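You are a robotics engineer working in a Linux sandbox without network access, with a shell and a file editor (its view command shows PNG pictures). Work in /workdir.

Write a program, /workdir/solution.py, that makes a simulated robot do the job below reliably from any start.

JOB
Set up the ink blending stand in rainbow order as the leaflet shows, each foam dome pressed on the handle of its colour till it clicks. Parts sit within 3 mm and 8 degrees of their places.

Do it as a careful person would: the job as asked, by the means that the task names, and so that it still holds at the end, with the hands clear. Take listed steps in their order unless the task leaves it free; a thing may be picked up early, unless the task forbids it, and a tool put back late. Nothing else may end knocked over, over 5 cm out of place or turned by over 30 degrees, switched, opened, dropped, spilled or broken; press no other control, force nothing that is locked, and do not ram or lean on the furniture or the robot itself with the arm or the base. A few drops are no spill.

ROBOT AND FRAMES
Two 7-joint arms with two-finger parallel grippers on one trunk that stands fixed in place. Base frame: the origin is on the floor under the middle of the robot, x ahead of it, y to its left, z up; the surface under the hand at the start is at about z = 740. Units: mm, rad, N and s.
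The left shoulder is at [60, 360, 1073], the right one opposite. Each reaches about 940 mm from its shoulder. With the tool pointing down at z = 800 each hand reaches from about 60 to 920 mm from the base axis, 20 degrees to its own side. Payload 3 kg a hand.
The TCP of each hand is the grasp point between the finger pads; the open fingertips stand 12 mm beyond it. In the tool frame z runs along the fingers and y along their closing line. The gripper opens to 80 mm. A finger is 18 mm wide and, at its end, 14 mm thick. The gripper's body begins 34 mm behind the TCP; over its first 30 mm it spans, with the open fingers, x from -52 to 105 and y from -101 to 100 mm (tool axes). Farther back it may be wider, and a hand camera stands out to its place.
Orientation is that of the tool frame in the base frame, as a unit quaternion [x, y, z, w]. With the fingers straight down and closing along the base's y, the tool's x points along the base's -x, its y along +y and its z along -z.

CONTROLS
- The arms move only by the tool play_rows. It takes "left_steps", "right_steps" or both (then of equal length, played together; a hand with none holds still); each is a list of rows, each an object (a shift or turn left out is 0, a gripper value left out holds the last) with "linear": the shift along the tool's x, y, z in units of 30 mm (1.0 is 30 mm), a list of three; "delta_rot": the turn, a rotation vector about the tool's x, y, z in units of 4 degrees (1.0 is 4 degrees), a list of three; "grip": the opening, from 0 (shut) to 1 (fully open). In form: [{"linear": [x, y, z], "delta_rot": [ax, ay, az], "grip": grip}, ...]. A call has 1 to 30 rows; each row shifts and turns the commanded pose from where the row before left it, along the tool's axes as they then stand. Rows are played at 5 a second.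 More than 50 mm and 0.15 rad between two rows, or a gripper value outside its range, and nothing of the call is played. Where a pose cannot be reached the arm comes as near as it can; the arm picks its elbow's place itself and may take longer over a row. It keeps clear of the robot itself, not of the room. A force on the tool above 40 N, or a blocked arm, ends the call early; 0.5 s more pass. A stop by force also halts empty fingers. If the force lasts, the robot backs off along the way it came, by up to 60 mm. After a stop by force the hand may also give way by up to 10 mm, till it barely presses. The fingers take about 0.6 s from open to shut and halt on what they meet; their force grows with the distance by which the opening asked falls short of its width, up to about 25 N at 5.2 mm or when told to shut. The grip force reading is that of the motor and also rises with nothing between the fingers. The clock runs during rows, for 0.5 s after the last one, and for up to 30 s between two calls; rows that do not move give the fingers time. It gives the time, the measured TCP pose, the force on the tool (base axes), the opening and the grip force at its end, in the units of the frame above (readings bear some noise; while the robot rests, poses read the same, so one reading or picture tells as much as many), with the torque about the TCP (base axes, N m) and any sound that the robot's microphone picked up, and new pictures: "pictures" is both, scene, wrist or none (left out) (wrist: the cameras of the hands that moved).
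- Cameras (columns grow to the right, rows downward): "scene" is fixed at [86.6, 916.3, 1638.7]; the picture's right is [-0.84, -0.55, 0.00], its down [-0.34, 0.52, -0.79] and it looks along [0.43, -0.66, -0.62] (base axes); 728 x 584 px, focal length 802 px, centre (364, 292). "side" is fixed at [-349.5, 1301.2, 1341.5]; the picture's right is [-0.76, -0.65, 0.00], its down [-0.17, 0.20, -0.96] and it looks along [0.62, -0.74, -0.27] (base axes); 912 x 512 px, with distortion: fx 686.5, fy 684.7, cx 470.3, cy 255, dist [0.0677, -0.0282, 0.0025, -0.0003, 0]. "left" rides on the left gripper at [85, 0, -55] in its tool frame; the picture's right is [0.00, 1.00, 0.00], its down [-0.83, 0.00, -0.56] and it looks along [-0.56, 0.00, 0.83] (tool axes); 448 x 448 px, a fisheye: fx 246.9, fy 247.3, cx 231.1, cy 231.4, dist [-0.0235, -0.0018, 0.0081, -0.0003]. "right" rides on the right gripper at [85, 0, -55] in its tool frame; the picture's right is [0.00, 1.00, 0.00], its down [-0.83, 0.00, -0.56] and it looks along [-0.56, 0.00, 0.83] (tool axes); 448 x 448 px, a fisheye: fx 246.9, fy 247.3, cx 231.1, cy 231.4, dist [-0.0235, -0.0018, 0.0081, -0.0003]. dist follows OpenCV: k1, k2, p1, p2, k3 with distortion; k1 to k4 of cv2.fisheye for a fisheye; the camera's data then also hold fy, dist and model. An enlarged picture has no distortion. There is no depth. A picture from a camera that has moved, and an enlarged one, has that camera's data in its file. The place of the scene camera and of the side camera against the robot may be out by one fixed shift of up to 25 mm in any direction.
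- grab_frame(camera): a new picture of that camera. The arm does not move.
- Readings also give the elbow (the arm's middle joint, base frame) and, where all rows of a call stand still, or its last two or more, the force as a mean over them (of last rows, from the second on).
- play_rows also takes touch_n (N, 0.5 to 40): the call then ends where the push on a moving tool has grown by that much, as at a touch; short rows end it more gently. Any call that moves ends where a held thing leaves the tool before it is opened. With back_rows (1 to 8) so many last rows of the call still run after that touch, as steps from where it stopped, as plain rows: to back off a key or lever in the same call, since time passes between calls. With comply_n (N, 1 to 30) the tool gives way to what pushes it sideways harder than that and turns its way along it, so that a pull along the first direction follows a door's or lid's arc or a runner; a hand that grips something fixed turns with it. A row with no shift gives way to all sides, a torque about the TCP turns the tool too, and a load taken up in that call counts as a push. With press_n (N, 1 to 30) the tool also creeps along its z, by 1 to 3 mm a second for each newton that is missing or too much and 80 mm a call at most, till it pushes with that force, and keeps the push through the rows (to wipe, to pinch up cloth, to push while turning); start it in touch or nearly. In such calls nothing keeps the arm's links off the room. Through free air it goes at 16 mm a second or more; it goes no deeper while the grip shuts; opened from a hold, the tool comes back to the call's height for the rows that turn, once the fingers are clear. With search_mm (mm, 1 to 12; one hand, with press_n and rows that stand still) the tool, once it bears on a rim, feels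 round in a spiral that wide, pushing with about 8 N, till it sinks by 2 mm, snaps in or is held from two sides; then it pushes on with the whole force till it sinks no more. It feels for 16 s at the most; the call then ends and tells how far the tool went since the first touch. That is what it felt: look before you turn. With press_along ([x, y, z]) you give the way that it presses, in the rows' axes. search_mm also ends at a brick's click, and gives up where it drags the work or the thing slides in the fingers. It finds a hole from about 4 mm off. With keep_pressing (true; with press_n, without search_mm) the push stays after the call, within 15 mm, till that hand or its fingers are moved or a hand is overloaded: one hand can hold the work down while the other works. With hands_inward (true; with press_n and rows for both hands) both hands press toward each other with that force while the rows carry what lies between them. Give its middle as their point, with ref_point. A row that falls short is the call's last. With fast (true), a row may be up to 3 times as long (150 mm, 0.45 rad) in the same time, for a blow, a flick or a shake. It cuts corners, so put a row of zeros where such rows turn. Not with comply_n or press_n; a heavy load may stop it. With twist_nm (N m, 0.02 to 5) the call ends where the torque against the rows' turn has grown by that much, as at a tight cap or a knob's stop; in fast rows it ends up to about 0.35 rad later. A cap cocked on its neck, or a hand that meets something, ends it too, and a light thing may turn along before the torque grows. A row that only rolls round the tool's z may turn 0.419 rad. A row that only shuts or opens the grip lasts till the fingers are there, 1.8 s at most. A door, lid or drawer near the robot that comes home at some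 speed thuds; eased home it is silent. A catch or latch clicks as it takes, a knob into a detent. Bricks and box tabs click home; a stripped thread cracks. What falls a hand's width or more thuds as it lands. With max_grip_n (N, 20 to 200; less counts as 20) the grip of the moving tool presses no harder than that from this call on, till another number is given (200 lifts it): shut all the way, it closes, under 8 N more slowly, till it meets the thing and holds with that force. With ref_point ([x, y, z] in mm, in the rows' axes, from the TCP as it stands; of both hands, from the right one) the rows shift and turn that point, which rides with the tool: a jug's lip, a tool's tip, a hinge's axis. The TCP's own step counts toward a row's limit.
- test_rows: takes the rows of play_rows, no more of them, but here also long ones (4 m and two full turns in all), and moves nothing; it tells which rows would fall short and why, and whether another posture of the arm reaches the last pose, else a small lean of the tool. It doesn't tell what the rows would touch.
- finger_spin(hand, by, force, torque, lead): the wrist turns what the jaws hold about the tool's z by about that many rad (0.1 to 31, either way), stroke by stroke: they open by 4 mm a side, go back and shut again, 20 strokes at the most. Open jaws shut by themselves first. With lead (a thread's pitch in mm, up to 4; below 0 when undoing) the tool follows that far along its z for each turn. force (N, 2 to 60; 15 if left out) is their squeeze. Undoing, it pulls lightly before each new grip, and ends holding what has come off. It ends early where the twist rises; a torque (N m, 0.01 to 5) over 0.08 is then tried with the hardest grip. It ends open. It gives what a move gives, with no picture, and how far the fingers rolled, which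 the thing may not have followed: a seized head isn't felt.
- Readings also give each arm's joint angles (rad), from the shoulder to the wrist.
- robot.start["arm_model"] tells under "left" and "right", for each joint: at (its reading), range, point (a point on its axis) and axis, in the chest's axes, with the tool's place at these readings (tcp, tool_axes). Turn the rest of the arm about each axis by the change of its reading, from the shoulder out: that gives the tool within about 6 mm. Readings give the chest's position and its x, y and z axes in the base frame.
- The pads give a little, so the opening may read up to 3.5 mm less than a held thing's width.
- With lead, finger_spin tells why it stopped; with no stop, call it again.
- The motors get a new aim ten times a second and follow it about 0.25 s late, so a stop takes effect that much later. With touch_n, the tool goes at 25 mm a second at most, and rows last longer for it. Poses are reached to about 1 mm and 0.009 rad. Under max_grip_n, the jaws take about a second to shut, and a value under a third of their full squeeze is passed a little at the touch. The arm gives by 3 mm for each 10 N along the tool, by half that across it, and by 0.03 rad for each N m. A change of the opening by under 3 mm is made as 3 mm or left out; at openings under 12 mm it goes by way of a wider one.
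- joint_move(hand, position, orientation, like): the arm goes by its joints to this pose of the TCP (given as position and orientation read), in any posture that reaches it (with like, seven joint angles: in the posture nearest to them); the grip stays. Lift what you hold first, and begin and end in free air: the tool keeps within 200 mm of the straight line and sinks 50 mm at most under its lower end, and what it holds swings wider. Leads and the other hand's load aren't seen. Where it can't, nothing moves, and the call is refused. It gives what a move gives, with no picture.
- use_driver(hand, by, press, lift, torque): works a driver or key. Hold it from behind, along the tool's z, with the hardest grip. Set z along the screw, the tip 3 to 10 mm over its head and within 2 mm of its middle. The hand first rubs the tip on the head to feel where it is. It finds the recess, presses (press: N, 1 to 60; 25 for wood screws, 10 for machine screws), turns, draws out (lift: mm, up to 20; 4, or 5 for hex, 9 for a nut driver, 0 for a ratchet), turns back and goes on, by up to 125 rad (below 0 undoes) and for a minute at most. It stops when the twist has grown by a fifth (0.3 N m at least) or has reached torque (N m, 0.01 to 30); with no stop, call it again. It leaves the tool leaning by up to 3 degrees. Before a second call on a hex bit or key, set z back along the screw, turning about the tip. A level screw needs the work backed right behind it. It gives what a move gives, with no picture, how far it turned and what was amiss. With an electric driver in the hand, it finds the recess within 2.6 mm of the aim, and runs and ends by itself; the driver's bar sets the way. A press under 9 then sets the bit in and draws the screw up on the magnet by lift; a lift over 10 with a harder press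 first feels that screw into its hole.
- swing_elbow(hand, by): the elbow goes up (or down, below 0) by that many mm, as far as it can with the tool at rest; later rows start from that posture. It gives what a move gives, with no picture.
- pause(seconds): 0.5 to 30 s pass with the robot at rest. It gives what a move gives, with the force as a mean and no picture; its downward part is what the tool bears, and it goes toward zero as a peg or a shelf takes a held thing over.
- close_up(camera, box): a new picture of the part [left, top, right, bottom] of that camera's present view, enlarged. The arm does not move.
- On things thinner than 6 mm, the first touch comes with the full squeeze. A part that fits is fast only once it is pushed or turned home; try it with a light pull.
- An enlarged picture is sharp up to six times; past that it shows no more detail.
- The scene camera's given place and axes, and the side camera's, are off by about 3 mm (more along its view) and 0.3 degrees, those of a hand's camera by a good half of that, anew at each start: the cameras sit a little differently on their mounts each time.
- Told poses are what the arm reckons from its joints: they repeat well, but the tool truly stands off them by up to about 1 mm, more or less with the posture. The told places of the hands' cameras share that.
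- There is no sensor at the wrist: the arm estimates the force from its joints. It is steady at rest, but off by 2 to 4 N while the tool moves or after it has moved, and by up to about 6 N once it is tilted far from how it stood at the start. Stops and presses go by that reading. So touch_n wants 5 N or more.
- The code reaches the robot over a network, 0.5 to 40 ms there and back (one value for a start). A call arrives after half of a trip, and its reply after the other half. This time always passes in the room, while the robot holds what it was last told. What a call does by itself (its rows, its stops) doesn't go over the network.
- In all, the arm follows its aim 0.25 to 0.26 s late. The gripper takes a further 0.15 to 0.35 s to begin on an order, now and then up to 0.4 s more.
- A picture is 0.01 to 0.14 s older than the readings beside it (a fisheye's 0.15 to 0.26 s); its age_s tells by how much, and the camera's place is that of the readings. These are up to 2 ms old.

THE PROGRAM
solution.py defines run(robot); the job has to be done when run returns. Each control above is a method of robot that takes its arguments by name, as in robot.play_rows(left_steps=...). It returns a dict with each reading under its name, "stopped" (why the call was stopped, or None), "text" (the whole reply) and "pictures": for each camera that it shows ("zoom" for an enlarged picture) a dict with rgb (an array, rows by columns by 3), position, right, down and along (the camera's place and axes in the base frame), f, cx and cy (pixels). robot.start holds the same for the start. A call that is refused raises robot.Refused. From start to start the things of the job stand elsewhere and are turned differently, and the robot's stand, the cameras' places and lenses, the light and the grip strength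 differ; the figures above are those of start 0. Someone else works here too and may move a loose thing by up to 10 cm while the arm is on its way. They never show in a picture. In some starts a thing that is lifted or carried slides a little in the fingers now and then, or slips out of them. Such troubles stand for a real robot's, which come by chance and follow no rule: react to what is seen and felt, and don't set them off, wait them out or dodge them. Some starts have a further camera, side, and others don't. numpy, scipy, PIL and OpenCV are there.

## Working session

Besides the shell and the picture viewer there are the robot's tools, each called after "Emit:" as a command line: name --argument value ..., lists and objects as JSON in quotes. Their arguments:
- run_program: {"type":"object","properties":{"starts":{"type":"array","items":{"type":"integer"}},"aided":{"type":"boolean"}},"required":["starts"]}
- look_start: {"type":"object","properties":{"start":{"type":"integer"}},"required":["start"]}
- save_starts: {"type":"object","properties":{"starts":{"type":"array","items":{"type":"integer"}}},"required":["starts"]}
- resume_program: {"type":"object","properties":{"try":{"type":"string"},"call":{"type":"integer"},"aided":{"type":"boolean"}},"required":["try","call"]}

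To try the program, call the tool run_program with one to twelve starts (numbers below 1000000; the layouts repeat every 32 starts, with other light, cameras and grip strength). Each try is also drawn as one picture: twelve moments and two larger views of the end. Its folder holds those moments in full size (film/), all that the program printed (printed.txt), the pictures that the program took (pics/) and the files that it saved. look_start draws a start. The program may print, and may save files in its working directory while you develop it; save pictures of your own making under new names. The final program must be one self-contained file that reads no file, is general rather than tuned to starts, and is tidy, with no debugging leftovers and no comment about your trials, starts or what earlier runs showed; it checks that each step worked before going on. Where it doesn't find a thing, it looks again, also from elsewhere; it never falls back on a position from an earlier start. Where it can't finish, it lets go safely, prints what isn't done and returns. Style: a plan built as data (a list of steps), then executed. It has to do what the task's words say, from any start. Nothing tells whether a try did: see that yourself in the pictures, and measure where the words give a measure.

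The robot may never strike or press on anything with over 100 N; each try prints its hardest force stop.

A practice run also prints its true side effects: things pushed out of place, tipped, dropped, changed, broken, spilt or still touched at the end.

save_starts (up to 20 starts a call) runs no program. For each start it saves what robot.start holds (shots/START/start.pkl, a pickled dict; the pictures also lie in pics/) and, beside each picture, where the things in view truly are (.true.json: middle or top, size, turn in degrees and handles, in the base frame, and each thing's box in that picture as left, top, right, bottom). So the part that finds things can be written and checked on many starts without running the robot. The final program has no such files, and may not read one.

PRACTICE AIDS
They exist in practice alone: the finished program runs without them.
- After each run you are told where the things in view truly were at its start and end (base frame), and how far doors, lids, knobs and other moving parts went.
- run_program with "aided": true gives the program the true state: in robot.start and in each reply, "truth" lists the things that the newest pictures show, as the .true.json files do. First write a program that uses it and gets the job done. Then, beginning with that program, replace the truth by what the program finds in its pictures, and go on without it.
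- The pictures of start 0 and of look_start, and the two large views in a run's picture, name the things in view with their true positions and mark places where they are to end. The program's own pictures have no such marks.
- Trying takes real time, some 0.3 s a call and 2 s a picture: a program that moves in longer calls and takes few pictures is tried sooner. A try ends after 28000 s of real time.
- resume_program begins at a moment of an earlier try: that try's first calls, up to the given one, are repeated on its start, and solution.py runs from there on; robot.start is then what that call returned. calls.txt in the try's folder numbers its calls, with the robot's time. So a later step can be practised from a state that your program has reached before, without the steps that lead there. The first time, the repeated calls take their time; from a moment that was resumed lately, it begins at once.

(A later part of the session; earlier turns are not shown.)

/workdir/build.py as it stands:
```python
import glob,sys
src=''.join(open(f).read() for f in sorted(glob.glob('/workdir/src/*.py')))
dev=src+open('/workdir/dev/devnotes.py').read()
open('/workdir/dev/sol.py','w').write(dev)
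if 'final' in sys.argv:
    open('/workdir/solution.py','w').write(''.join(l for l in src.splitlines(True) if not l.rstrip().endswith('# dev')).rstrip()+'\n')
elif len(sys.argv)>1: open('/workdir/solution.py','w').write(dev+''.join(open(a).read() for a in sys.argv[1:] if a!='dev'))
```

```bash
cd /workdir && cat src/00_head.py src/60_job.py
```

```text
"""Set up the ink blending stand: inks into the pockets, handles into the holes, domes onto the handles.

Lengths are in mm, angles in rad, and a pose is a 4 x 4 matrix in the base frame.
"""
from copy import copy
from dataclasses import dataclass, field, replace
from functools import cached_property
from itertools import product

import cv2
import numpy as np
from scipy.spatial.transform import Rotation

TABLE = 740.0
RAINBOW = ("red", "orange", "yellow", "green", "blue", "purple")
X, Y, Z = np.eye(3)
DOWN = np.diag([-1.0, 1.0, -1.0])
DEG = np.pi / 180


class Setback(Exception):
    """An attempt did not work out; the step is to be tried again from what is seen then."""


class Stuck(Setback):
    """An arm did not get to where it was sent."""


class NoWay(Setback):
    """The hand cannot get at a part."""


class GiveUp(Exception):
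    """The job cannot be carried on."""


# ---------------------------------------------------------------- geometry

def unit(v):
    return v / (np.linalg.norm(v, axis=-1, keepdims=True) + 1e-12)


def turn(vector):
    return Rotation.from_rotvec(vector).as_matrix()


def turn_between(first, second):
    """Rotation vector, in base axes, that takes one orientation to another."""
    return Rotation.from_matrix(second[:3, :3] @ first[:3, :3].T).as_rotvec()


def swing(a, b):
    """Rotation vector of the least turn that takes direction a to direction b."""
    axis = np.cross(a, b)
    size = np.linalg.norm(axis)
    return (axis / size if size > 1e-9 else X) * np.arctan2(size, np.dot(a, b))


def wrap(angle):
    return (angle + np.pi) % (2 * np.pi) - np.pi


def frame(place=(0, 0, 0), axes=np.eye(3)):
    pose = np.eye(4)
    pose[:3, :3], pose[:3, 3] = axes, place
    return pose


def shifted(pose, by):
    return frame(pose[:3, 3] + by, pose[:3, :3])


def at_height(pose, z):
    return shifted(pose, Z * (z - pose[2, 3]))


def carry(pose, points):
    return np.asarray(points, float) @ pose[:3, :3].T + pose[:3, 3]


def tilt_of(pose):
    return np.arccos(np.clip(pose[2, 2], -1, 1))


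def apart(first, second):
    return np.linalg.norm(first[:3, 3] - second[:3, 3])


def alike(first, second, distance, degrees):
    return apart(first, second) < distance and np.linalg.norm(turn_between(first, second)) < degrees * DEG


def pointed(pose, axis):
    """The pose swung about its origin till its z points along an axis."""
    return frame(pose[:3, 3], turn(swing(pose[:3, 2], axis)) @ pose[:3, :3])


def leant(pose, pivot, lean):
    """The pose turned about a point of its own by a rotation vector in its own axes."""
    return pose @ frame(pivot, turn(lean)) @ frame(-pivot)


def around(count, offset=0.0):
    """Level directions, evenly spread."""
    return turn(np.outer((np.arange(count) + offset) * 2 * np.pi / count, Z)) @ X


def grid(*axes):
    return np.stack(np.meshgrid(*axes, indexing="ij"), -1).astype(float)


def box_skin(low, high, spacing):
    """Points on the surface of a box."""
    points = grid(*[np.linspace(a, b, int(np.ceil((b - a) / spacing)) + 1) for a, b in zip(low, high)])
    points = points.reshape(-1, 3)
    return points[(np.isclose(points, low) | np.isclose(points, high)).any(1)]


def box_depth(points, low, high):
    """How deep points lie in a box; below 0 outside."""
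    return np.minimum(points - low, high - points).min(-1)


# ---------------------------------------------------------------- the job

# Where the hands stop to look over the table: x, y of the left, y of the right, z, outward lean in degrees.
SWEEP = ((470, 350, -250, 1030, 0), (600, 350, -250, 1030, 0), (720, 350, -250, 1000, 18),
         (720, 50, -540, 1000, 18), (600, 50, -540, 1030, 0), (470, 50, -540, 1030, 0))
HIGH, LOW = 90.0, 30.0                              # heights over a grasp from which the part is looked at
MEETING = np.array([520.0, 0, 980])                 # where a part is passed from hand to hand
NUDGES = (0.0, -1.1, 1.1, -2.0, 2.0)                # where to aim in turn along the tool's x, which sight tells least well


@dataclass
class Load:
    """A part in an arm's fingers, with the tool's pose in its frame and its own pose when it was taken."""
    arm: Arm
    part: Part
    hold: np.ndarray
    source: np.ndarray

    @property
    def pose(self):
        return self.arm.pose @ np.linalg.inv(self.hold)

    def lumps(self):
        return replace(self.part, pose=self.pose).lumps(1.06)


class Job:
    def __init__(self, robot):
        self.robot, self.readings = robot, dict(robot.start)
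        self.arms = [Arm(robot, side, self.readings) for side in ("left", "right")]
        self.world = World()
        self.load = None
        self.last_arm = self.arms[0]
        self.troubles = (Setback, robot.Refused)

    # ------------------------------------------------------------ getting about

    def route(self, arm, target):
        """Waypoints to a pose: up, in from the leaflet and the wall, across, out again and down."""
        here = arm.pose
        if alike(at_height(here, 0), at_height(target, 0), 30, 20):
            level = max(here[2, 3], target[2, 3])
            return [at_height(here, level), at_height(target, level), target]
        corners = [here, self.inside(arm, here), self.inside(arm, target), target]
        level = self.carrying_height(corners) if self.holds(arm) else CRUISE
        return [at_height(corner, max(corner[2, 3], level)) for corner in corners] + [target]

    def carrying_height(self, corners):
        """How high the hand has to pass these poses with its load, which is not to fall far if it slips."""
        arm, corners = self.load.arm, [at_height(corner, CRUISE) for corner in corners]
        poses = np.array([pose for pair in zip(corners, corners[1:]) for pose in arm.line(*pair, 20)])
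        held = carry(np.linalg.inv(self.load.hold), self.load.part.shape.skin[::3])
        points = carry_all(poses, np.vstack([HAND, finger_points(arm.width), held]))
        things = np.concatenate(self.world.things())
        near = (np.linalg.norm(things[:, None, :2] - poses[::2, :2, 3], axis=-1) < 120).any(1)
        over_things = things[near, 2].max(initial=TABLE) - points[..., 2].min()
        return CRUISE + min(max(over_things, Relief(self.world.solids()).overlap(points, 9).max()) + 18, 0)

    def inside(self, arm, pose):
        """The nearest pose in which the hand hangs straight down and is free to turn."""
        x, y, z = pose[:3, 3]
        foot = arm.shoulder * [1, 1, 0]
        span = np.array([min(x, self.world.leaflet[0, 3] - 110), max(y, self.world.right_wall + 150), 0]) - foot
        span = unit(span) * np.clip(np.linalg.norm(span), 290, 760)
        return frame(foot + span + Z * z, attitude(np.zeros(3), arm.yaw(pose)))

    def travel(self, arm, target, opening=None):
        self.make_way_for(arm)
        self.last_arm = arm
        arm.go(*self.route(arm, target), opening=opening)
        arm.keep_elbow_up()

    def other(self, arm):
        return self.arms[arm is self.arms[0]]

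    def holds(self, arm):
        return self.load is not None and self.load.arm is arm

    def retire(self, arm):
        """Bring an arm to its rest, by its joints if need be."""
        if not alike(arm.pose, arm.rest, 10, 10):
            try:
                arm.go(*self.route(arm, arm.rest), opening=None if self.holds(arm) else 80)
            except Stuck:
                if arm.pose[2, 3] < CRUISE - 10:
                    raise
        if arm.wound_up or not alike(arm.pose, arm.rest, 10, 10):
            arm.swing_to(arm.rest)

    def make_way_for(self, arm):
        self.retire(self.other(arm))

    def first_in_reach(self, options):
        """The best option that the arm can really get to, or None."""
        failed = []
        for option in options:
            if len(failed) < 14 and not any(f.arm is option.arm and alike(f.pose, option.pose, 4, 9) for f in failed):
                self.make_way_for(option.arm)
                if option.arm.can_follow(self.route(option.arm, option.pose)):
                    return option
                note("    out of reach:", describe(option))  # dev
                failed.append(option)
        return None

    # ------------------------------------------------------------ looking

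    def sweep(self, shift=0.0):
        """Pictures of the whole table, each with the arm that took it."""
        views = []
        for x, left, right, z, lean in SWEEP:
            goals = [frame((x - shift, y + shift, z), attitude(-Y * lean * DEG, 0)) for y in (left, right)]
            count = max(len(arm.line(arm.pose, goal)) for arm, goal in zip(self.arms, goals))
            steps = {arm.side + "_steps": rows_between([arm.pose] + arm.line(arm.pose, goal, count=count)) + STILL
                     for arm, goal in zip(self.arms, goals)}
            reply = self.robot.play_rows(pictures="wrist", **steps)
            self.readings.update(reply)
            for arm in self.arms:
                arm.last_view = arm.view(reply["pictures"][arm.side])
                views.append((arm, arm.last_view))
        return views

    def nearest_arm(self, place):
        return min(self.arms, key=lambda arm: np.linalg.norm(place - arm.shoulder))

    def face(self, arm, place, roll):
        """Bring the hand's camera to look at a place, from the side that this roll of the hand gives if it can."""
        ahead = arm.bearing(place) - arm.sign * 45 * DEG
        spot = self.inside(arm, at_height(frame(place - turn(Z * (ahead + roll)) @ X * 70, DOWN), CRUISE))[:3, 3]
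        roll = np.clip(wrap(np.arctan2(*(place - spot)[1::-1]) - ahead), -135 * DEG, 135 * DEG)
        pose = frame(spot, attitude(np.zeros(3), ahead + roll))
        if self.first_in_reach([Option(0, arm, pose)]):
            self.travel(arm, pose, 80)
        return alike(arm.pose, pose, 10, 10)

    def find_stand(self, failure=Setback):
        """Look all over the table for the stand."""
        for shift in (40, -25):
            self.park()
            if self.world.find_stand([view for _, view in self.sweep(shift)]):
                return
        raise failure("the stand is not to be seen")

    def locate(self, part, views):
        """Find a part by studying, from three sides, the places where the views show something like it."""
        places = self.world.find_parts([part], views)
        if part.pose is not None:
            places.insert(0, part.middle)
        elif part.kind == "dome":
            places = self.world.find_rings(views)[:2] + places
        tried = []
        for place in places:
            if len(tried) < 4 and not part.studied and all(np.linalg.norm(place - other) > 45 for other in tried):
                tried.append(place)
                arm = self.nearest_arm(place)
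                views = [arm.look_closely(place, 75) for roll in (-100, 0, 100) if self.face(arm, place, roll * DEG)]
                self.world.find_upset(part, views, place)
                note("    studied", part, r1(place, 0), len(views), "sup", [r1(f[1], 2) for f in self.world.dbg[1:]], part.pose is not None and (r1(part.middle), r1(part.pose[:3, 2], 2)))  # dev

    def hunt(self, part):
        """Look for a lost part: around where it last was, and then all over the table."""
        if part.last_place is not None:
            arm = self.nearest_arm(part.last_place)
            self.travel(arm, self.inside(arm, frame((*part.last_place[:2], 1010), DOWN)), 80)
            self.locate(part, [arm.look()])
        for shift in (0, 40):
            if part.pose is None:
                self.park()
                self.locate(part, [view for _, view in self.sweep(shift)])
        if part.pose is None:
            part.hunts += 1
            raise Setback(f"the {part} is not to be seen")

    def refit(self, part, view, pose, lumps=()):
        """Fit a part near a pose in one view; returns the pose and its support."""
        view = self.world.clear_view(view, carry(pose, part.shape.middle), part, lumps)
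        looks, likely = part.looks(pose), Z if tilt_of(pose) < 45 * DEG else pose[:3, 2]
        found, support = best_fit(*looks, part.leanings(pose), view, FINE, likely)
        if support < 0.85:
            start = search(*looks, [pose], (14, 14, 0), [view])[0]
            found, support = best_fit(*looks, [found, *part.leanings(start)], view, (5, 4) + FINE, likely)
        return part.respun(found, pose), support

    def observe(self, arm, part):
        """Take the part's pose from an enlarged picture and tell so; if it is not there, search for it."""
        view = arm.look_closely(part.middle, 55)
        pose, support = self.refit(part, view, part.pose)
        note("    seen", part, r1(pose[:3, 3]), "tilt", r1(tilt_of(pose) / DEG), "sup", r1(support, 2), "moved", r1(apart(pose, part.pose)))  # dev
        if support < (0.55 if part.studied else 0.75):
            part.last_place = part.middle
            self.locate(part, [view, arm.look()])
            if part.pose is None:
                self.hunt(part)
            return False
        part.pose = pointed(pose, Z) if tilt_of(pose) < (7 if part.kind == "dome" else 3) * DEG else pose
        if np.linalg.norm(part.middle - self.world.seat(part)[:3, 3]) < 45 and self.check_stand(view):
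            part.done = self.world.is_seated(part)
        return True

    def check_around(self, view, place, but):
        """Find the loose things near a place again if the view does not show them where they were."""
        for other in self.world.loose_near(place, 240, but):
            clear = self.world.clear_view(view, other.middle, other, self.load.lumps() if self.load else [])
            if clear.sees(other.middle) and not clear.shows(other.colour, other.middle):
                last = other.pose
                self.world.find_parts([other], [clear])
                note("    neighbour", other, r1(last[:3, 3]), "->", None if other.pose is None else r1(other.pose[:3, 3]))  # dev
                other.pose = last if other.pose is None else other.pose

    def check_stand(self, view):
        """Fit the stand between the parts; tell whether it is about where it was."""
        cover = [lump for part in self.world.others() for lump in part.lumps(1.1)
                 if np.linalg.norm(part.middle - self.world.stand[:3, 3]) < 330]
        before = self.world.stand  # dev
        found = self.world.fit_stand([view.hiding(cover + (self.load.lumps() if self.load else []))], self.world.stand)
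        if not found or apart(before, self.world.stand) > 2.5: note("    stand", r1(self.world.dbg[0][:3, 3] - before[:3, 3]), "sup", r1(self.world.dbg[1], 2))  # dev
        return found

    def check_hold(self, view=None):
        """See how the held part sits in the fingers, and tell whether that could be made out."""
        arm, part = self.load.arm, self.load.part
        grip, before = GRIPS[part.kind], np.linalg.inv(self.load.hold)
        if arm.width < grip.empty:
            part.last_place, self.load = arm.pose[:3, 3], None
< truncated lines 347-436 >
...asp.pose[:3, 3]))  # dev
        if arm.width < GRIPS[part.kind].empty:
            arm.grip(grasp.opening)
            raise Setback(f"the fingers missed the {part}")
        self.load = Load(arm, part, np.linalg.inv(part.pose) @ arm.pose, part.pose)
        part.pose, part.clicked, part.studied = None, False, False
        arm.go(*[shifted(arm.pose, Z * up) for up in (5, 12, 22, 40)])
        self.check_hold()
        part.misses.pop()

    def choose_place(self, ways, arm, part, hold):
        """The best pose for the tool out of those that a method of the planner gives, or None."""
        costs, poses = ways(self.planner(part), arm, hold)
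        costs = costs + effort(arm, poses)
        option = self.first_in_reach([Option(costs[k], arm, poses[k]) for k in np.argsort(costs)])
        note("    place", ways.__name__, option and describe(option))  # dev
        return option and option.pose

    def let_go(self):
        arm, part = self.load.arm, self.load.part
        part.pose, self.load = self.load.pose, None
        arm.grip(max(arm.width, GRIPS[part.kind].width) + 8)
        arm.go(*[shifted(arm.pose, Z * up) for up in (5, 12, 24, 44)])

    def put_down(self, pose):
        """Set the held part down on a free spot, starting from a pose of the tool that leads there."""
        load, arm, part = self.load, self.load.arm, self.load.part
        for _ in range(3):
            goal = pose @ np.linalg.inv(load.hold)
            self.travel(arm, shifted(pose, Z * 30))
            self.check_hold()
            if alike(goal @ load.hold, pose, 6, 8):
                arm.go(shifted(goal @ load.hold, Z * 12), stride=10)
                arm.feel(shifted(goal @ load.hold, -Z * 0.5), stride=2.5)
                self.let_go()
                part.pose = shifted(part.pose, Z * (TABLE - np.concatenate(part.lumps())[:, 2].min()))
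                return
            pose = self.choose_place(Planner.standings, arm, part, load.hold)
            if pose is None:
                break
        raise Setback(f"the {part} has slid in the fingers")

    def offer(self):
        """Hold the part out to the other hand; returns the pose in which that can take it."""
        load, giver, planner = self.load, self.load.arm, self.planner(self.load.part)
        arms, planned = (giver, self.other(giver)), load.hold
        pairs = [(cost + extra, pair) for extra, hold in zip(*planner.takeovers(planned))
                 for cost, pair in meetings(arms, np.array([planned, hold]), MEETING)]
        if pairs:
            give, take = min(pairs, key=lambda rated: rated[0])[1]
            self.travel(giver, self.inside(giver, shifted(give, Y * giver.sign * 60)))
            giver.swing_to(give, INWARD_JOINTS)
            self.check_hold()
            if alike(planned, load.hold, 4, 12):
                load.hold = planned
            for hold in planner.takeovers(load.hold)[1]:
                if alike(load.pose @ hold, take, 40, 45):
                    return load.pose @ hold
        raise Setback(f"the other hand cannot get at the {load.part}")

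    def hand_over(self):
        """Pass the held part to the other hand, which takes it the right way up."""
        load, giver, taker, grip = self.load, self.load.arm, self.other(self.load.arm), GRIPS[self.load.part.kind]
        take, opening = self.offer(), grip.width + 2 * GAP
        taker.swing_to(take @ frame(-Z * 130), INWARD_JOINTS)
        taker.go(take @ frame(-Z * 60), opening=opening)
        taker.feel(take @ frame(-Z * 30), stride=5)
        taker.feel(take)
        taken = apart(taker.pose, take) < 4
        if taken:
            taker.grip(grip.squeeze)
            taken = taker.width > grip.empty
        note("    taken", taken, r1(taker.pose[:3, 3] - take[:3, 3]), taker.width, giver.width, self.readings["left_wrist_force"], self.readings["right_wrist_force"], "sight", r1(giver.pose[:3, 2], 2), r1(take[:3, 2], 2))  # dev
        if taken:
            self.load = Load(taker, load.part, np.linalg.inv(load.pose) @ taker.pose, load.source)
        free = giver if taken else taker
        free.grip(opening)
        free.go(*[free.pose @ frame(-Z * back) for back in (12, 35, 130)])
        self.rise()
        self.check_hold()
        if not taken:
            raise Setback(f"the other hand has missed the {load.part}")

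    def line_up(self):
        """Hover over the seat till one picture shows the held part and its seat lined up; returns the tool's goal."""
        load, arm, part = self.load, self.load.arm, self.load.part
        hover = GRIPS[part.kind].rim + 24
        for attempt in range(5):
            pose = self.choose_place(Planner.seatings, arm, part, load.hold)
            if pose is None:
                break
            seat = self.world.seat(part)
            pose = shifted(pose, Z * (seat - pose @ np.linalg.inv(load.hold))[2, 3])
            if attempt and alike(shifted(pose, Z * hover), arm.pose, 2 + attempt, 2.5 * attempt):
                return pose
            self.travel(arm, shifted(pose, Z * hover))
            view = arm.look_closely(seat[:3, 3] + Z * hover / 2, 62)
            if not self.check_hold(view):
                raise Setback(f"the {part} is not in the fingers as it should be")
            self.check_seat(view)
        raise Setback(f"the {part} cannot be lined up with its seat")

    def insert(self, pose):
        """Bring the held part into its seat, let go once it is caught there, and see how it sits."""
        arm, part, grip = self.load.arm, self.load.part, GRIPS[self.load.part.kind]
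        self.travel(arm, shifted(pose, Z * (grip.rim + 55)))
        view = arm.look()
        if not self.check_stand(view):
            self.find_stand()
        self.check_around(view, pose[:3, 3], part)
        arm.clicked = False
        for nudge in NUDGES:
            pose = self.line_up()
            pose = shifted(pose, unit(pose[:3, 0] * [1, 1, 0]) * nudge)
            arm.settle(shifted(pose, Z * (grip.rim + 3)))
            short = arm.feel(shifted(pose, -Z * 0.5), stride=grip.rim / 6) - 0.5
            note("    down nudge", nudge, r1(arm.pose[:3, 3] - pose[:3, 3]), "F", self.readings[arm.side + "_wrist_force"], "click", arm.clicked, "w", arm.width)  # dev
            if short < grip.caught or arm.clicked:
                break
            arm.go(shifted(arm.pose, Z * 24), stride=8)
        else:
            raise Setback(f"the {part} does not go into its seat")
        self.let_go()
        part.clicked = arm.clicked
        view = arm.look_closely(part.middle, 62)
        self.check_stand(view)
        self.check_part(part, view)

    def deliver(self, direct):
        """Bring the held part to its seat or, if that cannot be, to a better place."""
        if is_upset(self.load.hold):
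            self.hand_over()
        load = self.load
        for rated, act in [(Planner.seatings, self.insert)] * direct + [(Planner.standings, self.put_down)]:
            pose = self.choose_place(rated, load.arm, load.part, load.hold)
            if pose is not None:
                return act(pose)
        raise Setback(f"there is no place for the {load.part} as it is held")

    def move(self, part, direct):
        """Take a part one move on: to its seat if `direct` and that can be done, else to a free spot."""
        note(part, "" if direct else "ASIDE", "t", self.readings["time"], "q3", [r1(a.joints[2]) for a in self.arms], "real", round(_time.time() - T0))  # dev
        for arm in self.arms:
            if arm.wound_up:
                self.retire(arm)
        if part.pose is None:
            self.hunt(part)
        grasp = self.approach(part, direct)
        if grasp:
            self.pick(part, grasp)
            self.deliver(grasp.direct)

    def clear_around(self, point, part):
        """Move aside the nearest loose part that can be taken; tell whether there was one."""
        for other in self.world.loose_near(point, 150, part):
            if self.planner(other).grasps(False):
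                self.move(other, False)
                return True
        return False

    def rise(self):
        """Bring the hands clear of the things, and upright if they have met, the empty one first."""
        for arm in sorted(self.arms, key=self.holds):
            if arm.pose[2, 3] < CRUISE - 5:
                arm.go(shifted(arm.pose, Z * 12), at_height(arm.pose, CRUISE))
            elif arm.pose[1, 2] * arm.sign < -0.3 and arm.pose[2, 3] > CRUISE + 30:
                if self.holds(arm):
                    arm.go(self.inside(arm, arm.pose))
                else:
                    arm.swing_to(arm.rest)

    def drop_off(self):
        """Lower the held part onto a free spot, whichever way up it is, and let go."""
        arm, part = self.load.arm, self.load.part
        spots = sorted(self.planner(part).spots, key=lambda spot: apart(spot, arm.pose)) or [self.load.source]
        over = self.inside(arm, frame((*spots[0][:2, 3], CRUISE), arm.pose[:3, :3]))
        self.travel(arm, at_height(over, TABLE + 90))
        arm.feel(at_height(over, TABLE + 14), stride=5)
        self.let_go()
        part.last_place, part.pose = part.middle, None

    def recover(self, setback):
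        """After a setback: raise the hands, and set down what is still held."""
        for attempt in range(6):
            print(f"Setback: {setback}")
            try:
                self.rise()
                if self.load:
                    self.check_hold()
                    self.deliver(False) if attempt < 2 else self.drop_off()
                elif isinstance(setback, Stuck):
                    self.park()
                return
            except self.troubles as further:
                setback = further
        if self.load:
            raise GiveUp(f"the {self.load.part} cannot be set down")

    # ------------------------------------------------------------ steps

    def survey(self):
        """Calibrate the hands' cameras and find the room, the stand and the parts."""
        shots = self.sweep()
        for arm in self.arms:
            own = [view for taker, view in shots if taker is arm]
            arm.white = table_white([view.picture for view in own])
            arm.offset = camera_offset([View(v.picture, v.tool, v.opening, np.zeros(3), arm.white) for v in own])
        views = [View(view.picture, view.tool, view.opening, arm.offset, arm.white) for arm, view in shots]
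        self.world.find_room(views)
        if not self.world.find_stand(views):
            self.find_stand(GiveUp)
        self.world.find_parts(self.world.parts, views)

    def seat(self, kind, colour):
        """Bring a part into its seat, moving aside what is in the way."""
        part = self.world.part(kind, colour)
        for _ in range(6):
            if part.done or part.hunts > 1 or kind == "dome" and not self.world.part("handle", colour).done:
                return
            try:
                if not self.planner(part).seat_is_free():
                    self.clear_around(self.world.seat(part)[:3, 3], part)
                try:
                    self.move(part, True)
                except NoWay:
                    if not self.clear_around(part.middle, part):
                        return
            except self.troubles as setback:
                self.recover(setback)

    def keep_in_reach(self, kind, colour):
        """Move a part aside if it could hardly be taken once the handles stand in the stand."""
        part = self.world.part(kind, colour)
        if part.pose is not None and not part.done and apart(part.pose, self.world.stand) < 330:
            handles = [replace(handle, pose=self.world.seat(handle)) for handle in self.world.parts
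                       if handle.kind == "handle" and (kind == "dome" or handle is not part)]
            later = self.planner(part, [lump for handle in handles for lump in handle.lumps()]).grasps(False)
            now = self.planner(part).grasps(False)
            if now and (not later or later[0].cost > now[0].cost + 5):
                self.move(part, False)

    def press(self, colour):
        """Press a dome that sits on its stud with the shut fingers, harder each time, till it clicks."""
        dome = self.world.part("dome", colour)
        if not dome.done or dome.clicked:
            return
        hold = frame(Z * (23 + 12), DOWN)
        for arm in sorted(self.arms, key=lambda arm: arm is not self.last_arm):
            pose = self.choose_place(Planner.seatings, arm, dome, hold)
            if pose is not None:
                break
        else:
            raise Setback(f"there is no way to press the {dome}")
        self.travel(arm, shifted(pose, Z * 24))
        arm.grip(0)
        arm.go(shifted(pose, Z * 7))
        dome.clicked = arm.press((15, 23, 30, 30))
        if not dome.clicked:
            raise Setback(f"the {dome} has not clicked")

    def inspect(self):
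        """Look at all that should be in the stand by now."""
        for pair in np.split(np.arange(6), 3):
            place = carry(self.world.stand, [COLUMNS[pair].mean(), 0, 40])
            if not self.face(self.last_arm, place, 0):
                continue
            if not self.check_stand(self.last_arm.look()):
                self.find_stand()
                continue
            for k in pair:
                view = self.last_arm.look_closely(carry(self.world.stand, [COLUMNS[k], 10, 50]), 75)
                ink, handle, dome = (self.world.part(kind, RAINBOW[k]) for kind in SEATS)
                for part in (ink, dome if dome.done else handle):
                    if part.done and self.world.clear_view(view, part.middle, part).sees(part.middle):
                        self.check_part(part, view, 2.0)

    def park(self):
        for arm in sorted(self.arms, key=lambda arm: arm is not self.last_arm):
            self.retire(arm)


def build_plan():
    """The leaflet's steps in their order; a step that finds its work done passes, so repeats only mend."""
    inks = [("seat", "ink", colour) for colour in RAINBOW]
    handles = [("seat", "handle", colour) for colour in RAINBOW]
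    domes = [step for colour in RAINBOW for step in (("seat", "dome", colour), ("press", colour))]
    room = [("keep_in_reach", kind, colour) for kind in ("dome", "handle") for colour in RAINBOW]
    return ([("survey",)] + inks * 2 + room + handles * 2 + domes * 2
            + [("inspect",)] + (inks + handles + domes) * 2 + [("park",)])


def run(robot):
    job = Job(robot)
    try:
        for step, *arguments in build_plan():
            try:
                getattr(job, step)(*arguments)
            except job.troubles as setback:
                job.recover(setback)
    except GiveUp as reason:
        print(f"Stopped: {reason}")
    left = [str(part) for part in job.world.parts if not part.done or part.kind == "dome" and not part.clicked]
    print("Not done: " + ", ".join(left) if left else "All parts are in their places.")
```

```bash
cd /workdir && python3 build.py dev && tail -30 solution.py && sed -n 218,318p src/60_job.py
```

```text
def run(robot):
    job = Job(robot)
    try:
        for step, *arguments in build_plan():
            try:
                getattr(job, step)(*arguments)
            except job.troubles as setback:
                job.recover(setback)
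    except GiveUp as reason:
        print(f"Stopped: {reason}")
    left = [str(part) for part in job.world.parts if not part.done or part.kind == "dome" and not part.clicked]
    print("Not done: " + ", ".join(left) if left else "All parts are in their places.")

# dev helpers
import time as _time
import builtins as _b
def note(*a):
    with open('log.txt', 'a') as f: _b.print(*a, file=f)
def print(*a):
    note(*a)
    if not str(a[0]).startswith('Setback'): _b.print(*a)
def note_reply(arm, reply):
    extra = {k: v for k, v in reply.items() if not k.startswith(('left', 'right', 'chest', 'truth', 'pictures', 'text', 'time', 'stop'))}
    if reply['stopped'] or extra: note('    ! t', reply['time'], (reply['stopped'] or '').split(';')[0][:90], extra, reply[arm.side + '_wrist_force'])
    if arm.side == 'right' and reply['right_elbow'][1] < -540: note('    elbow out', r1(reply['right_elbow'], 0), r1(arm.joints))
def r1(v, n=1): return np.round(v, n).tolist()
T0 = _time.time()
def describe(o):
    return '%s c%.1f %s tilt %d roll %d bend %d o%d%s' % (o.arm.side, o.cost, r1(o.pose[:3, 3], 0), np.degrees(np.arccos(min(1, -o.pose[2, 2]))), o.arm.roll(o.pose) / DEG, o.arm.bend(o.pose) / DEG, o.opening, ' direct' if o.direct else '')

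    def check_hold(self, view=None):
        """See how the held part sits in the fingers, and tell whether that could be made out."""
        arm, part = self.load.arm, self.load.part
        grip, before = GRIPS[part.kind], np.linalg.inv(self.load.hold)
        if arm.width < grip.empty:
            part.last_place, self.load = arm.pose[:3, 3], None
            raise Setback(f"the {part} has left the fingers")
        view = (view or arm.look_closely(carry(self.load.pose, part.shape.middle), 50)).of_held()
        narrowed = min((arm.width + 0.7) / grip.width, 1) if grip.squeeze else 1
        tool = view.tool @ np.diag([1, narrowed, 1, 1])
        looks, likely = part.looks(frame(axes=DOWN) @ before), self.load.pose[:3, 2]
        pose, support = best_fit(*looks, part.leanings(tool @ before), view, FINE, likely)
        if support < 0.85:
            starts = [tool @ frame(shift, turn(Y * pitch * DEG)) @ before for shift, pitch in
                      product((Z * 0, Z * 7, X * 7, X * -7), (0, -15, 15, -35, 35))]
            pose, support = best_fit(*looks, [pose] + starts, view, (8, 6, 4) + FINE, likely)
        inside, level = np.linalg.inv(tool) @ pose, unit(np.cross(Y, view.tool[2, :3]))
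        raw = inside  # dev
        inside = along_sight(inside, carry(np.linalg.inv(tool), view.eye), self.load.hold[:3, 3], level, 0)
        note("    hold", r1(raw[:3, 3]), r1(inside[:3, 3]), "axis", r1(inside[:2, 2] / DEG), "was", r1(before[:3, 3]), "sup", r1(support, 2), "w", arm.width)  # dev
        clear = support > (0.75 if is_upset(self.load.hold) else 0.5)
        if clear:
            self.load.hold = np.linalg.inv(part.respun(inside, before))
        return clear

    def check_seat(self, view):
        """Fit what the held part goes into or onto."""
        part, found = self.load.part, self.check_stand(view)
        if part.kind == "dome":
            handle = self.world.part("handle", part.colour)
            pose, support = self.refit(handle, view, handle.pose, self.load.lumps())
            note("    handle", r1(carry(np.linalg.inv(self.world.seat(handle)) @ pose, [[0, 0, 0], [0, 0, 62]])), "sup", r1(support, 2))  # dev
            if support < 0.6 or not alike(pose, handle.pose, 8, 10):
                handle.done = False
                raise Setback(f"the {handle} is not as it was left")
            handle.pose = along_sight(pose, view.eye, Z * 62, Z, self.world.seat(handle)[2, 3] + 62)
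        elif not found:
            raise Setback("the stand cannot be made out")

    def check_part(self, part, view, slack=1.0):
        """Tell from an enlarged picture whether a part sits in its seat."""
        part.pose, support = self.refit(part, view, self.world.seat(part))
        part.done = support > 0.65 and self.world.is_seated(part, slack)
        note("    result", part, part.done, r1((np.linalg.inv(self.world.seat(part)) @ part.pose)[:3, 3]), "tilt", r1(tilt_of(part.pose) / DEG), "sup", r1(support, 2))  # dev

    # ------------------------------------------------------------ handling

    def planner(self, part, lumps=()):
        return Planner(self.world, self.arms, part, lumps)

    def choose_grasp(self, part, direct):
        option = self.first_in_reach(self.planner(part).grasps(direct))
        if option is None:
            raise NoWay(f"there is no way to take the {part}")
        note("    grasp", describe(option))  # dev
        return option

    def approach(self, part, direct):
        """Bring the open hand just over the part, looking at it from high up and from near.

        Returns the grasp, or None if the part turns out to sit in its seat.
        """
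        try:
            option, height = self.choose_grasp(part, direct), HIGH
        except NoWay:
            arm = self.nearest_arm(part.middle)
            if self.face(arm, part.middle, 0) and self.observe(arm, part) and part.done:
                return None
            option, height = self.choose_grasp(part, direct), HIGH
        for _ in range(8):
            arm, aimed, before = option.arm, option.pose, part.pose
            self.travel(arm, shifted(aimed, Z * height), option.opening)
            if height == HIGH:
                self.check_around(arm.look(), part.middle, part)
            seen = self.observe(arm, part)
            if part.done:
                return None
            if height == LOW:
                steady = seen and alike(before, part.pose, 6, 10)
                grasp = steady and self.planner(part).follow(option, part.pose @ np.linalg.inv(before))
                if grasp:
                    return grasp
                arm.go(shifted(arm.pose, Z * (HIGH - LOW)))
            option = self.choose_grasp(part, direct)
            height = LOW if seen and option.arm is arm and alike(option.pose, aimed, 30, 29) else HIGH
        raise Setback(f"the {part} cannot be made out well")

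    def pick(self, part, grasp):
        """Take the part that the open hand stands over, and lift it."""
        arm = grasp.arm
        part.misses.append(grasp.pose)
        arm.settle(shifted(grasp.pose, Z * (LOW - 6)))
        if arm.feel(grasp.pose) > 2.5:
            raise Setback(f"the fingers met something on their way to the {part}")
        arm.grip(GRIPS[part.kind].squeeze)
        note("    shut", arm.width, self.readings[arm.side + "_grasp_force"], "at", r1(arm.pose[:3, 3] - grasp.pose[:3, 3]))  # dev
        if arm.width < GRIPS[part.kind].empty:
            arm.grip(grasp.opening)
            raise Setback(f"the fingers missed the {part}")
        self.load = Load(arm, part, np.linalg.inv(part.pose) @ arm.pose, part.pose)
```

Emit:
run_program --starts '[0,1,2,3,5,7,8,10]'

```text
start 0: the program ran to its end; ended at 767 s after 602 calls; force stops 0; side effects: none; picture: runs/019_start0/film.png
truly, at the start (base frame, mm): blending stand middle [571.0, -97.0, 754.0], turned 179.0 degrees; blending ink middle [870.0, -477.0, 752.0], turned -58.0 degrees; blending handle middle [625.0, 225.0, 783.0], turned -137.0 degrees; blending ink middle [615.0, -428.0, 761.0], turned -30.0 degrees; blending handle middle [777.0, 415.0, 774.0], turned 91.0 degrees; blending ink middle [536.0, -543.0, 752.0], turned -32.0 degrees; blending handle middle [677.0, 288.0, 783.0], turned -90.0 degrees; blending ink middle [696.0, -473.0, 761.0], turned 165.0 degrees; blending handle middle [669.0, 54.0, 774.0], turned -89.0 degrees; blending ink middle [541.0, -213.0, 752.0], turned -135.0 degrees; blending handle middle [677.0, 220.0, 783.0], turned -90.0 degrees; blending ink middle [714.0, -342.0, 761.0], turned 18.0 degrees; blending handle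 middle [664.0, 360.0, 774.0], turned -112.0 degrees; foam dome middle [525.0, -364.0, 751.0], turned 83.0 degrees; foam dome middle [863.0, 249.0, 751.0], turned 28.0 degrees; foam dome middle [600.0, -332.0, 760.0], turned -90.0 degrees
truly, at the end (base frame, mm): blending stand middle [571.0, -106.0, 754.0], turned 180.0 degrees; blending ink middle [701.0, -72.0, 762.0], turned 0.0 degrees; blending handle middle [701.0, -141.0, 782.0], turned 60.0 degrees; blending ink middle [649.0, -72.0, 762.0], turned -90.0 degrees; blending handle middle [649.0, -140.0, 782.0], turned 34.0 degrees; blending ink middle [597.0, -72.0, 762.0], turned 90.0 degrees; blending handle middle [597.0, -140.0, 782.0], turned -100.0 degrees; blending ink middle [545.0, -72.0, 762.0], turned -180.0 degrees; blending handle middle [545.0, -140.0, 782.0], turned -94.0 degrees; blending ink middle [492.0, -72.0, 762.0], turned -90.0 degrees; blending handle middle [492.0, -140.0, 782.0], turned -103.0 degrees; blending ink middle [440.0, -72.0, 762.0], turned 0.0 degrees; blending handle middle [440.0, -140.0, 782.0], turned -160.0 degrees; foam dome middle [701.0, -141.0, 822.0], turned 102.0 degrees; foam dome middle [649.0, -140.0, 822.0], turned 1.0 degrees; foam dome middle [597.0, -140.0, 822.0], turned -72.0 degrees
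All parts are in their places.

start 1: the program ran to its end; ended at 997 s after 789 calls; force stops 0; side effects: none; picture: runs/019_start1/film.png
truly, at the start (base frame, mm): blending stand middle [604.0, -223.0, 754.0], turned 176.0 degrees; blending ink middle [775.0, -527.0, 761.0], turned 58.0 degrees; blending handle middle [631.0, 30.0, 783.0], turned 102.0 degrees; blending ink middle [633.0, -550.0, 761.0], turned 36.0 degrees; blending handle middle [741.0, 308.0, 774.0], turned 173.0 degrees; blending ink middle [754.0, -736.0, 752.0], turned 178.0 degrees; blending handle middle [677.0, 188.0, 783.0], turned -90.0 degrees; blending ink middle [679.0, -427.0, 761.0], turned 20.0 degrees; blending handle middle [515.0, -73.0, 774.0], turned -76.0 degrees; blending ink middle [873.0, -700.0, 752.0], turned 129.0 degrees; blending handle middle [650.0, 137.0, 783.0], turned 35.0 degrees; blending ink middle [686.0, -484.0, 761.0], turned -92.0 degrees; blending handle middle [935.0, 139.0, 774.0], turned 156.0 degrees; foam dome middle [526.0, -427.0, 751.0], turned -51.0 degrees; foam dome middle [578.0, -87.0, 751.0], turned -109.0 degrees; foam dome middle [611.0, -394.0, 760.0], turned -27.0 degrees
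truly, at the end (base frame, mm): blending stand middle [603.0, -233.0, 754.0], turned 177.0 degrees; blending ink middle [734.0, -207.0, 762.0], turned 177.0 degrees; blending handle middle [731.0, -275.0, 782.0], turned 80.0 degrees; blending ink middle [683.0, -204.0, 762.0], turned -3.0 degrees; blending handle middle [679.0, -272.0, 782.0], turned 104.0 degrees; blending ink middle [631.0, -201.0, 762.0], turned -93.0 degrees; blending handle middle [628.0, -269.0, 782.0], turned -121.0 degrees; blending ink middle [580.0, -197.0, 762.0], turned 87.0 degrees; blending handle middle [576.0, -265.0, 782.0], turned -98.0 degrees; blending ink middle [527.0, -195.0, 762.0], turned 177.0 degrees; blending handle middle [523.0, -262.0, 782.0], turned 8.0 degrees; blending ink middle [475.0, -191.0, 762.0], turned 177.0 degrees; blending handle middle [471.0, -259.0, 782.0], turned -175.0 degrees; foam dome middle [731.0, -275.0, 822.0], turned -43.0 degrees; foam dome middle [679.0, -272.0, 822.0], turned -114.0 degrees; foam dome middle [628.0, -269.0, 822.0], turned 50.0 degrees
All parts are in their places.

start 2: the program ran to its end; ended at 1049 s after 819 calls; force stops 0; side effects: none; picture: runs/019_start2/film.png
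truly, at the start (base frame, mm): blending stand middle [573.0, -84.0, 754.0], turned -10.0 degrees; blending ink middle [702.0, -255.0, 752.0], turned -128.0 degrees; blending handle middle [605.0, 109.0, 783.0], turned 110.0 degrees; blending ink middle [673.0, -522.0, 761.0], turned -90.0 degrees; blending handle middle [793.0, 302.0, 774.0], turned 151.0 degrees; blending ink middle [559.0, -559.0, 761.0], turned -136.0 degrees; blending handle middle [677.0, 238.0, 783.0], turned -90.0 degrees; blending ink middle [688.0, -380.0, 761.0], turned -91.0 degrees; blending handle middle [740.0, 21.0, 754.0], turned -168.0 degrees; blending ink middle [726.0, -582.0, 757.0], turned 51.0 degrees; blending handle middle [622.0, 168.0, 783.0], turned -107.0 degrees; blending ink middle [673.0, -450.0, 761.0], turned -92.0 degrees; blending handle middle [907.0, 166.0, 774.0], turned -89.0 degrees; foam dome middle [599.0, -456.0, 760.0], turned -8.0 degrees; foam dome middle [653.0, 295.0, 757.0], turned 71.0 degrees; foam dome middle [520.0, -465.0, 751.0], turned -123.0 degrees
truly, at the end (base frame, mm): blending stand middle [576.0, -71.0, 754.0], turned -9.0 degrees; blending ink middle [443.0, -84.0, 762.0], turned -99.0 degrees; blending handle middle [454.0, -16.0, 782.0], turned 94.0 degrees; blending ink middle [494.0, -92.0, 762.0], turned -99.0 degrees; blending handle middle [505.0, -24.0, 782.0], turned 122.0 degrees; blending ink middle [545.0, -101.0, 762.0], turned -99.0 degrees; blending handle middle [556.0, -33.0, 782.0], turned -116.0 degrees; blending ink middle [596.0, -109.0, 762.0], turned -9.0 degrees; blending handle middle [608.0, -41.0, 782.0], turned -83.0 degrees; blending ink middle [648.0, -118.0, 762.0], turned 171.0 degrees; blending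 handle middle [659.0, -50.0, 782.0], turned -122.0 degrees; blending ink middle [698.0, -126.0, 762.0], turned -9.0 degrees; blending handle middle [710.0, -58.0, 782.0], turned -70.0 degrees; foam dome middle [454.0, -16.0, 822.0], turned 40.0 degrees; foam dome middle [505.0, -24.0, 822.0], turned 22.0 degrees; foam dome middle [556.0, -33.0, 822.0], turned -87.0 degrees
All parts are in their places.

start 3: the program ran to its end; ended at 813 s after 617 calls; force stops 0; side effects: none; picture: runs/019_start3/film.png
truly, at the start (base frame, mm): blending stand middle [625.0, -90.0, 754.0], turned -90.0 degrees; blending ink middle [740.0, -483.0, 761.0], turned -83.0 degrees; blending handle middle [677.0, 152.0, 783.0], turned -90.0 degrees; blending ink middle [650.0, -458.0, 761.0], turned 101.0 degrees; blending handle middle [511.0, 26.0, 774.0], turned 18.0 degrees; blending ink middle [867.0, -338.0, 752.0], turned 40.0 degrees; blending handle middle [677.0, 288.0, 783.0], turned -90.0 degrees; blending ink middle [673.0, -328.0, 761.0], turned -97.0 degrees; blending handle middle [959.0, 272.0, 774.0], turned 139.0 degrees; blending ink middle [509.0, -202.0, 752.0], turned -11.0 degrees; blending handle middle [620.0, 159.0, 783.0], turned -62.0 degrees; blending ink middle [609.0, -388.0, 761.0], turned 35.0 degrees; blending handle middle [481.0, 322.0, 774.0], turned 49.0 degrees; foam dome middle [526.0, -384.0, 751.0], turned 150.0 degrees; foam dome middle [756.0, 26.0, 751.0], turned 16.0 degrees; foam dome middle [548.0, -294.0, 758.0], turned 131.0 degrees
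truly, at the end (base frame, mm): blending stand middle [632.0, -90.0, 754.0], turned -89.0 degrees; blending ink middle [595.0, 39.0, 762.0], turned -89.0 degrees; blending handle middle [663.0, 41.0, 782.0], turned -102.0 degrees; blending ink middle [596.0, -12.0, 762.0], turned -89.0 degrees; blending handle middle [664.0, -11.0, 782.0], turned 9.0 degrees; blending ink middle [597.0, -65.0, 762.0], turned 91.0 degrees; blending handle middle [666.0, -63.0, 782.0], turned -118.0 degrees; blending ink middle [598.0, -117.0, 762.0], turned -89.0 degrees; blending handle middle [666.0, -115.0, 782.0], turned 173.0 degrees; blending ink middle [600.0, -169.0, 762.0], turned 1.0 degrees; blending handle middle [667.0, -167.0, 782.0], turned -69.0 degrees; blending ink middle [600.0, -220.0, 762.0], turned 91.0 degrees; blending handle middle [668.0, -219.0, 782.0], turned 3.0 degrees; foam dome middle [663.0, 41.0, 822.0], turned -178.0 degrees; foam dome middle [664.0, -11.0, 822.0], turned 17.0 degrees; foam dome middle [666.0, -63.0, 822.0], turned 169.0 degrees
All parts are in their places.

start 5: the program ran to its end; ended at 754 s after 614 calls; force stops 0; side effects: none; picture: runs/019_start5/film.png
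truly, at the start (base frame, mm): blending stand middle [585.0, -117.0, 754.0], turned -27.0 degrees; blending ink middle [654.0, -565.0, 752.0], turned 17.0 degrees; blending handle middle [704.0, 147.0, 783.0], turned 135.0 degrees; blending ink middle [673.0, -472.0, 761.0], turned -90.0 degrees; blending handle middle [597.0, 161.0, 783.0], turned -37.0 degrees; blending ink middle [767.0, -473.0, 761.0], turned -149.0 degrees; blending handle middle [677.0, 288.0, 783.0], turned -90.0 degrees; blending ink middle [673.0, -328.0, 761.0], turned -97.0 degrees; blending handle middle [844.0, 174.0, 774.0], turned 120.0 degrees; blending ink middle [734.0, -388.0, 761.0], turned -106.0 degrees; blending handle middle [677.0, 220.0, 783.0], turned -90.0 degrees; blending ink middle [673.0, -400.0, 761.0], turned -92.0 degrees; blending handle middle [932.0, 171.0, 774.0], turned -56.0 degrees; foam dome middle [575.0, -454.0, 760.0], turned -117.0 degrees; foam dome middle [609.0, 71.0, 751.0], turned 98.0 degrees; foam dome middle [590.0, -295.0, 760.0], turned 10.0 degrees
truly, at the end (base frame, mm): blending stand middle [589.0, -111.0, 754.0], turned -26.0 degrees; blending ink middle [457.0, -84.0, 762.0], turned 64.0 degrees; blending handle middle [487.0, -23.0, 782.0], turned 112.0 degrees; blending ink middle [504.0, -107.0, 762.0], turned -116.0 degrees; blending handle middle [534.0, -46.0, 782.0], turned -61.0 degrees; blending ink middle [550.0, -130.0, 762.0], turned -116.0 degrees; blending handle middle [581.0, -69.0, 782.0], turned -124.0 degrees; blending ink middle [597.0, -153.0, 762.0], turned -116.0 degrees; blending handle middle [627.0, -92.0, 782.0], turned 97.0 degrees; blending ink middle [643.0, -176.0, 762.0], turned -116.0 degrees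; blending handle middle [674.0, -116.0, 782.0], turned -118.0 degrees; blending ink middle [690.0, -200.0, 762.0], turned -116.0 degrees; blending handle middle [720.0, -138.0, 782.0], turned -133.0 degrees; foam dome middle [487.0, -23.0, 822.0], turned -70.0 degrees; foam dome middle [534.0, -46.0, 822.0], turned 57.0 degrees; foam dome middle [581.0, -69.0, 822.0], turned 31.0 degrees
All parts are in their places.

start 7: the program ran to its end; ended at 940 s after 699 calls; force stops 0; side effects: none; picture: runs/019_start7/film.png
truly, at the start (base frame, mm): blending stand middle [618.0, -365.0, 754.0], turned 5.0 degrees; blending ink middle [672.0, -840.0, 752.0], turned 92.0 degrees; blending handle middle [712.0, -52.0, 783.0], turned -163.0 degrees; blending ink middle [673.0, -672.0, 761.0], turned -90.0 degrees; blending handle middle [668.0, -158.0, 774.0], turned 41.0 degrees; blending ink middle [843.0, -780.0, 752.0], turned 70.0 degrees; blending handle middle [712.0, 87.0, 783.0], turned 94.0 degrees; blending ink middle [670.0, -513.0, 761.0], turned -98.0 degrees; blending handle middle [810.0, 69.0, 754.0], turned -134.0 degrees; blending ink middle [786.0, -540.0, 758.0], turned 122.0 degrees; blending handle middle [614.0, 97.0, 783.0], turned -74.0 degrees; blending ink middle [678.0, -614.0, 761.0], turned 52.0 degrees; blending handle middle [831.0, 192.0, 774.0], turned 103.0 degrees; foam dome middle [600.0, -668.0, 760.0], turned -90.0 degrees; foam dome middle [472.0, -186.0, 751.0], turned -82.0 degrees; foam dome middle [544.0, -574.0, 757.0], turned -65.0 degrees
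truly, at the end (base frame, mm): blending stand middle [616.0, -350.0, 754.0], turned 6.0 degrees; blending ink middle [491.0, -398.0, 762.0], turned 96.0 degrees; blending handle middle [483.0, -330.0, 782.0], turned 172.0 degrees; blending ink middle [542.0, -392.0, 762.0], turned 6.0 degrees; blending handle middle [534.0, -324.0, 782.0], turned 27.0 degrees; blending ink middle [594.0, -387.0, 762.0], turned 96.0 degrees; blending handle middle [586.0, -319.0, 782.0], turned 65.0 degrees; blending ink middle [645.0, -381.0, 762.0], turned -84.0 degrees; blending handle middle [638.0, -313.0, 782.0], turned 56.0 degrees; blending ink middle [697.0, -376.0, 762.0], turned 96.0 degrees; blending handle middle [690.0, -308.0, 782.0], turned -107.0 degrees; blending ink middle [749.0, -371.0, 762.0], turned 96.0 degrees; blending handle middle [742.0, -303.0, 782.0], turned 44.0 degrees; foam dome middle [483.0, -330.0, 822.0], turned -52.0 degrees; foam dome middle [534.0, -324.0, 822.0], turned -62.0 degrees; foam dome middle [586.0, -319.0, 822.0], turned -44.0 degrees
All parts are in their places.

start 8: the program ran to its end; ended at 1042 s after 789 calls; force stops 0; side effects: none; picture: runs/019_start8/film.png
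truly, at the start (base frame, mm): blending stand middle [635.0, -159.0, 754.0], turned -180.0 degrees; blending ink middle [562.0, -541.0, 752.0], turned -14.0 degrees; blending handle middle [702.0, 158.0, 783.0], turned -86.0 degrees; blending ink middle [759.0, -466.0, 761.0], turned -140.0 degrees; blending handle middle [736.0, -24.0, 774.0], turned -160.0 degrees; blending ink middle [883.0, -590.0, 752.0], turned -54.0 degrees; blending handle middle [693.0, 293.0, 783.0], turned -86.0 degrees; blending ink middle [723.0, -328.0, 761.0], turned -97.0 degrees; blending handle middle [592.0, 368.0, 754.0], turned 0.0 degrees; blending ink middle [715.0, -601.0, 752.0], turned -94.0 degrees; blending handle middle [697.0, 225.0, 783.0], turned -86.0 degrees; blending ink middle [693.0, -462.0, 761.0], turned 134.0 degrees; blending handle middle [953.0, 218.0, 774.0], turned -6.0 degrees; foam dome middle [651.0, -401.0, 760.0], turned -131.0 degrees; foam dome middle [801.0, 333.0, 757.0], turned 61.0 degrees; foam dome middle [636.0, -317.0, 760.0], turned -67.0 degrees
truly, at the end (base frame, mm): blending stand middle [633.0, -173.0, 754.0], turned -178.0 degrees; blending ink middle [763.0, -135.0, 762.0], turned 92.0 degrees; blending handle middle [765.0, -203.0, 782.0], turned -116.0 degrees; blending ink middle [710.0, -137.0, 762.0], turned -178.0 degrees; blending handle middle [713.0, -205.0, 782.0], turned -169.0 degrees; blending ink middle [658.0, -138.0, 762.0], turned -178.0 degrees; blending handle middle [661.0, -207.0, 782.0], turned 125.0 degrees; blending ink middle [606.0, -140.0, 762.0], turned -88.0 degrees; blending handle middle [609.0, -208.0, 782.0], turned 108.0 degrees; blending ink middle [554.0, -142.0, 762.0], turned -88.0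 degrees; blending handle middle [557.0, -209.0, 782.0], turned -81.0 degrees; blending ink middle [502.0, -143.0, 762.0], turned -178.0 degrees; blending handle middle [505.0, -212.0, 782.0], turned 12.0 degrees; foam dome middle [765.0, -203.0, 822.0], turned -114.0 degrees; foam dome middle [713.0, -205.0, 822.0], turned 17.0 degrees; foam dome middle [661.0, -207.0, 822.0], turned -53.0 degrees
All parts are in their places.

start 10: the program ran to its end; ended at 1024 s after 761 calls; force stops 0; side effects: none; picture: runs/019_start10/film.png
truly, at the start (base frame, mm): blending stand middle [625.0, -190.0, 754.0], turned -90.0 degrees; blending ink middle [603.0, -632.0, 757.0], turned 78.0 degrees; blending handle middle [620.0, 112.0, 783.0], turned 158.0 degrees; blending ink middle [673.0, -572.0, 761.0], turned -90.0 degrees; blending handle middle [892.0, 100.0, 774.0], turned 88.0 degrees; blending ink middle [735.0, -317.0, 752.0], turned -88.0 degrees; blending handle middle [638.0, 198.0, 783.0], turned -4.0 degrees; blending ink middle [673.0, -428.0, 761.0], turned -97.0 degrees; blending handle middle [778.0, -62.0, 774.0], turned 49.0 degrees; blending ink middle [923.0, -479.0, 752.0], turned -125.0 degrees; blending handle middle [677.0, 120.0, 783.0], turned -90.0 degrees; blending ink middle [618.0, -521.0, 761.0], turned 25.0 degrees; blending handle middle [720.0, 9.0, 783.0], turned -77.0 degrees; foam dome middle [520.0, -388.0, 751.0], turned -48.0 degrees; foam dome middle [690.0, 275.0, 751.0], turned -153.0 degrees; foam dome middle [505.0, -565.0, 751.0], turned 47.0 degrees
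truly, at the end (base frame, mm): blending stand middle [632.0, -190.0, 754.0], turned -90.0 degrees; blending ink middle [596.0, -61.0, 762.0], turned -180.0 degrees; blending handle middle [665.0, -60.0, 782.0], turned 147.0 degrees; blending ink middle [597.0, -113.0, 762.0], turned -90.0 degrees; blending handle middle [665.0, -111.0, 782.0], turned 113.0 degrees; blending ink middle [598.0, -164.0, 762.0], turned 180.0 degrees; blending handle middle [666.0, -163.0, 782.0], turned -42.0 degrees; blending ink middle [598.0, -216.0, 762.0], turned -89.0 degrees; blending handle middle [666.0, -215.0, 782.0], turned 35.0 degrees; blending ink middle [598.0, -268.0, 762.0], turned -90.0 degrees; blending handle middle [667.0, -268.0, 782.0], turned -121.0 degrees; blending ink middle [599.0, -320.0, 762.0], turned 91.0 degrees; blending handle middle [667.0, -319.0, 782.0], turned -105.0 degrees; foam dome middle [665.0, -60.0, 822.0], turned -17.0 degrees; foam dome middle [665.0, -111.0, 822.0], turned 173.0 degrees; foam dome middle [666.0, -163.0, 822.0], turned 47.0 degrees
All parts are in their places.
```

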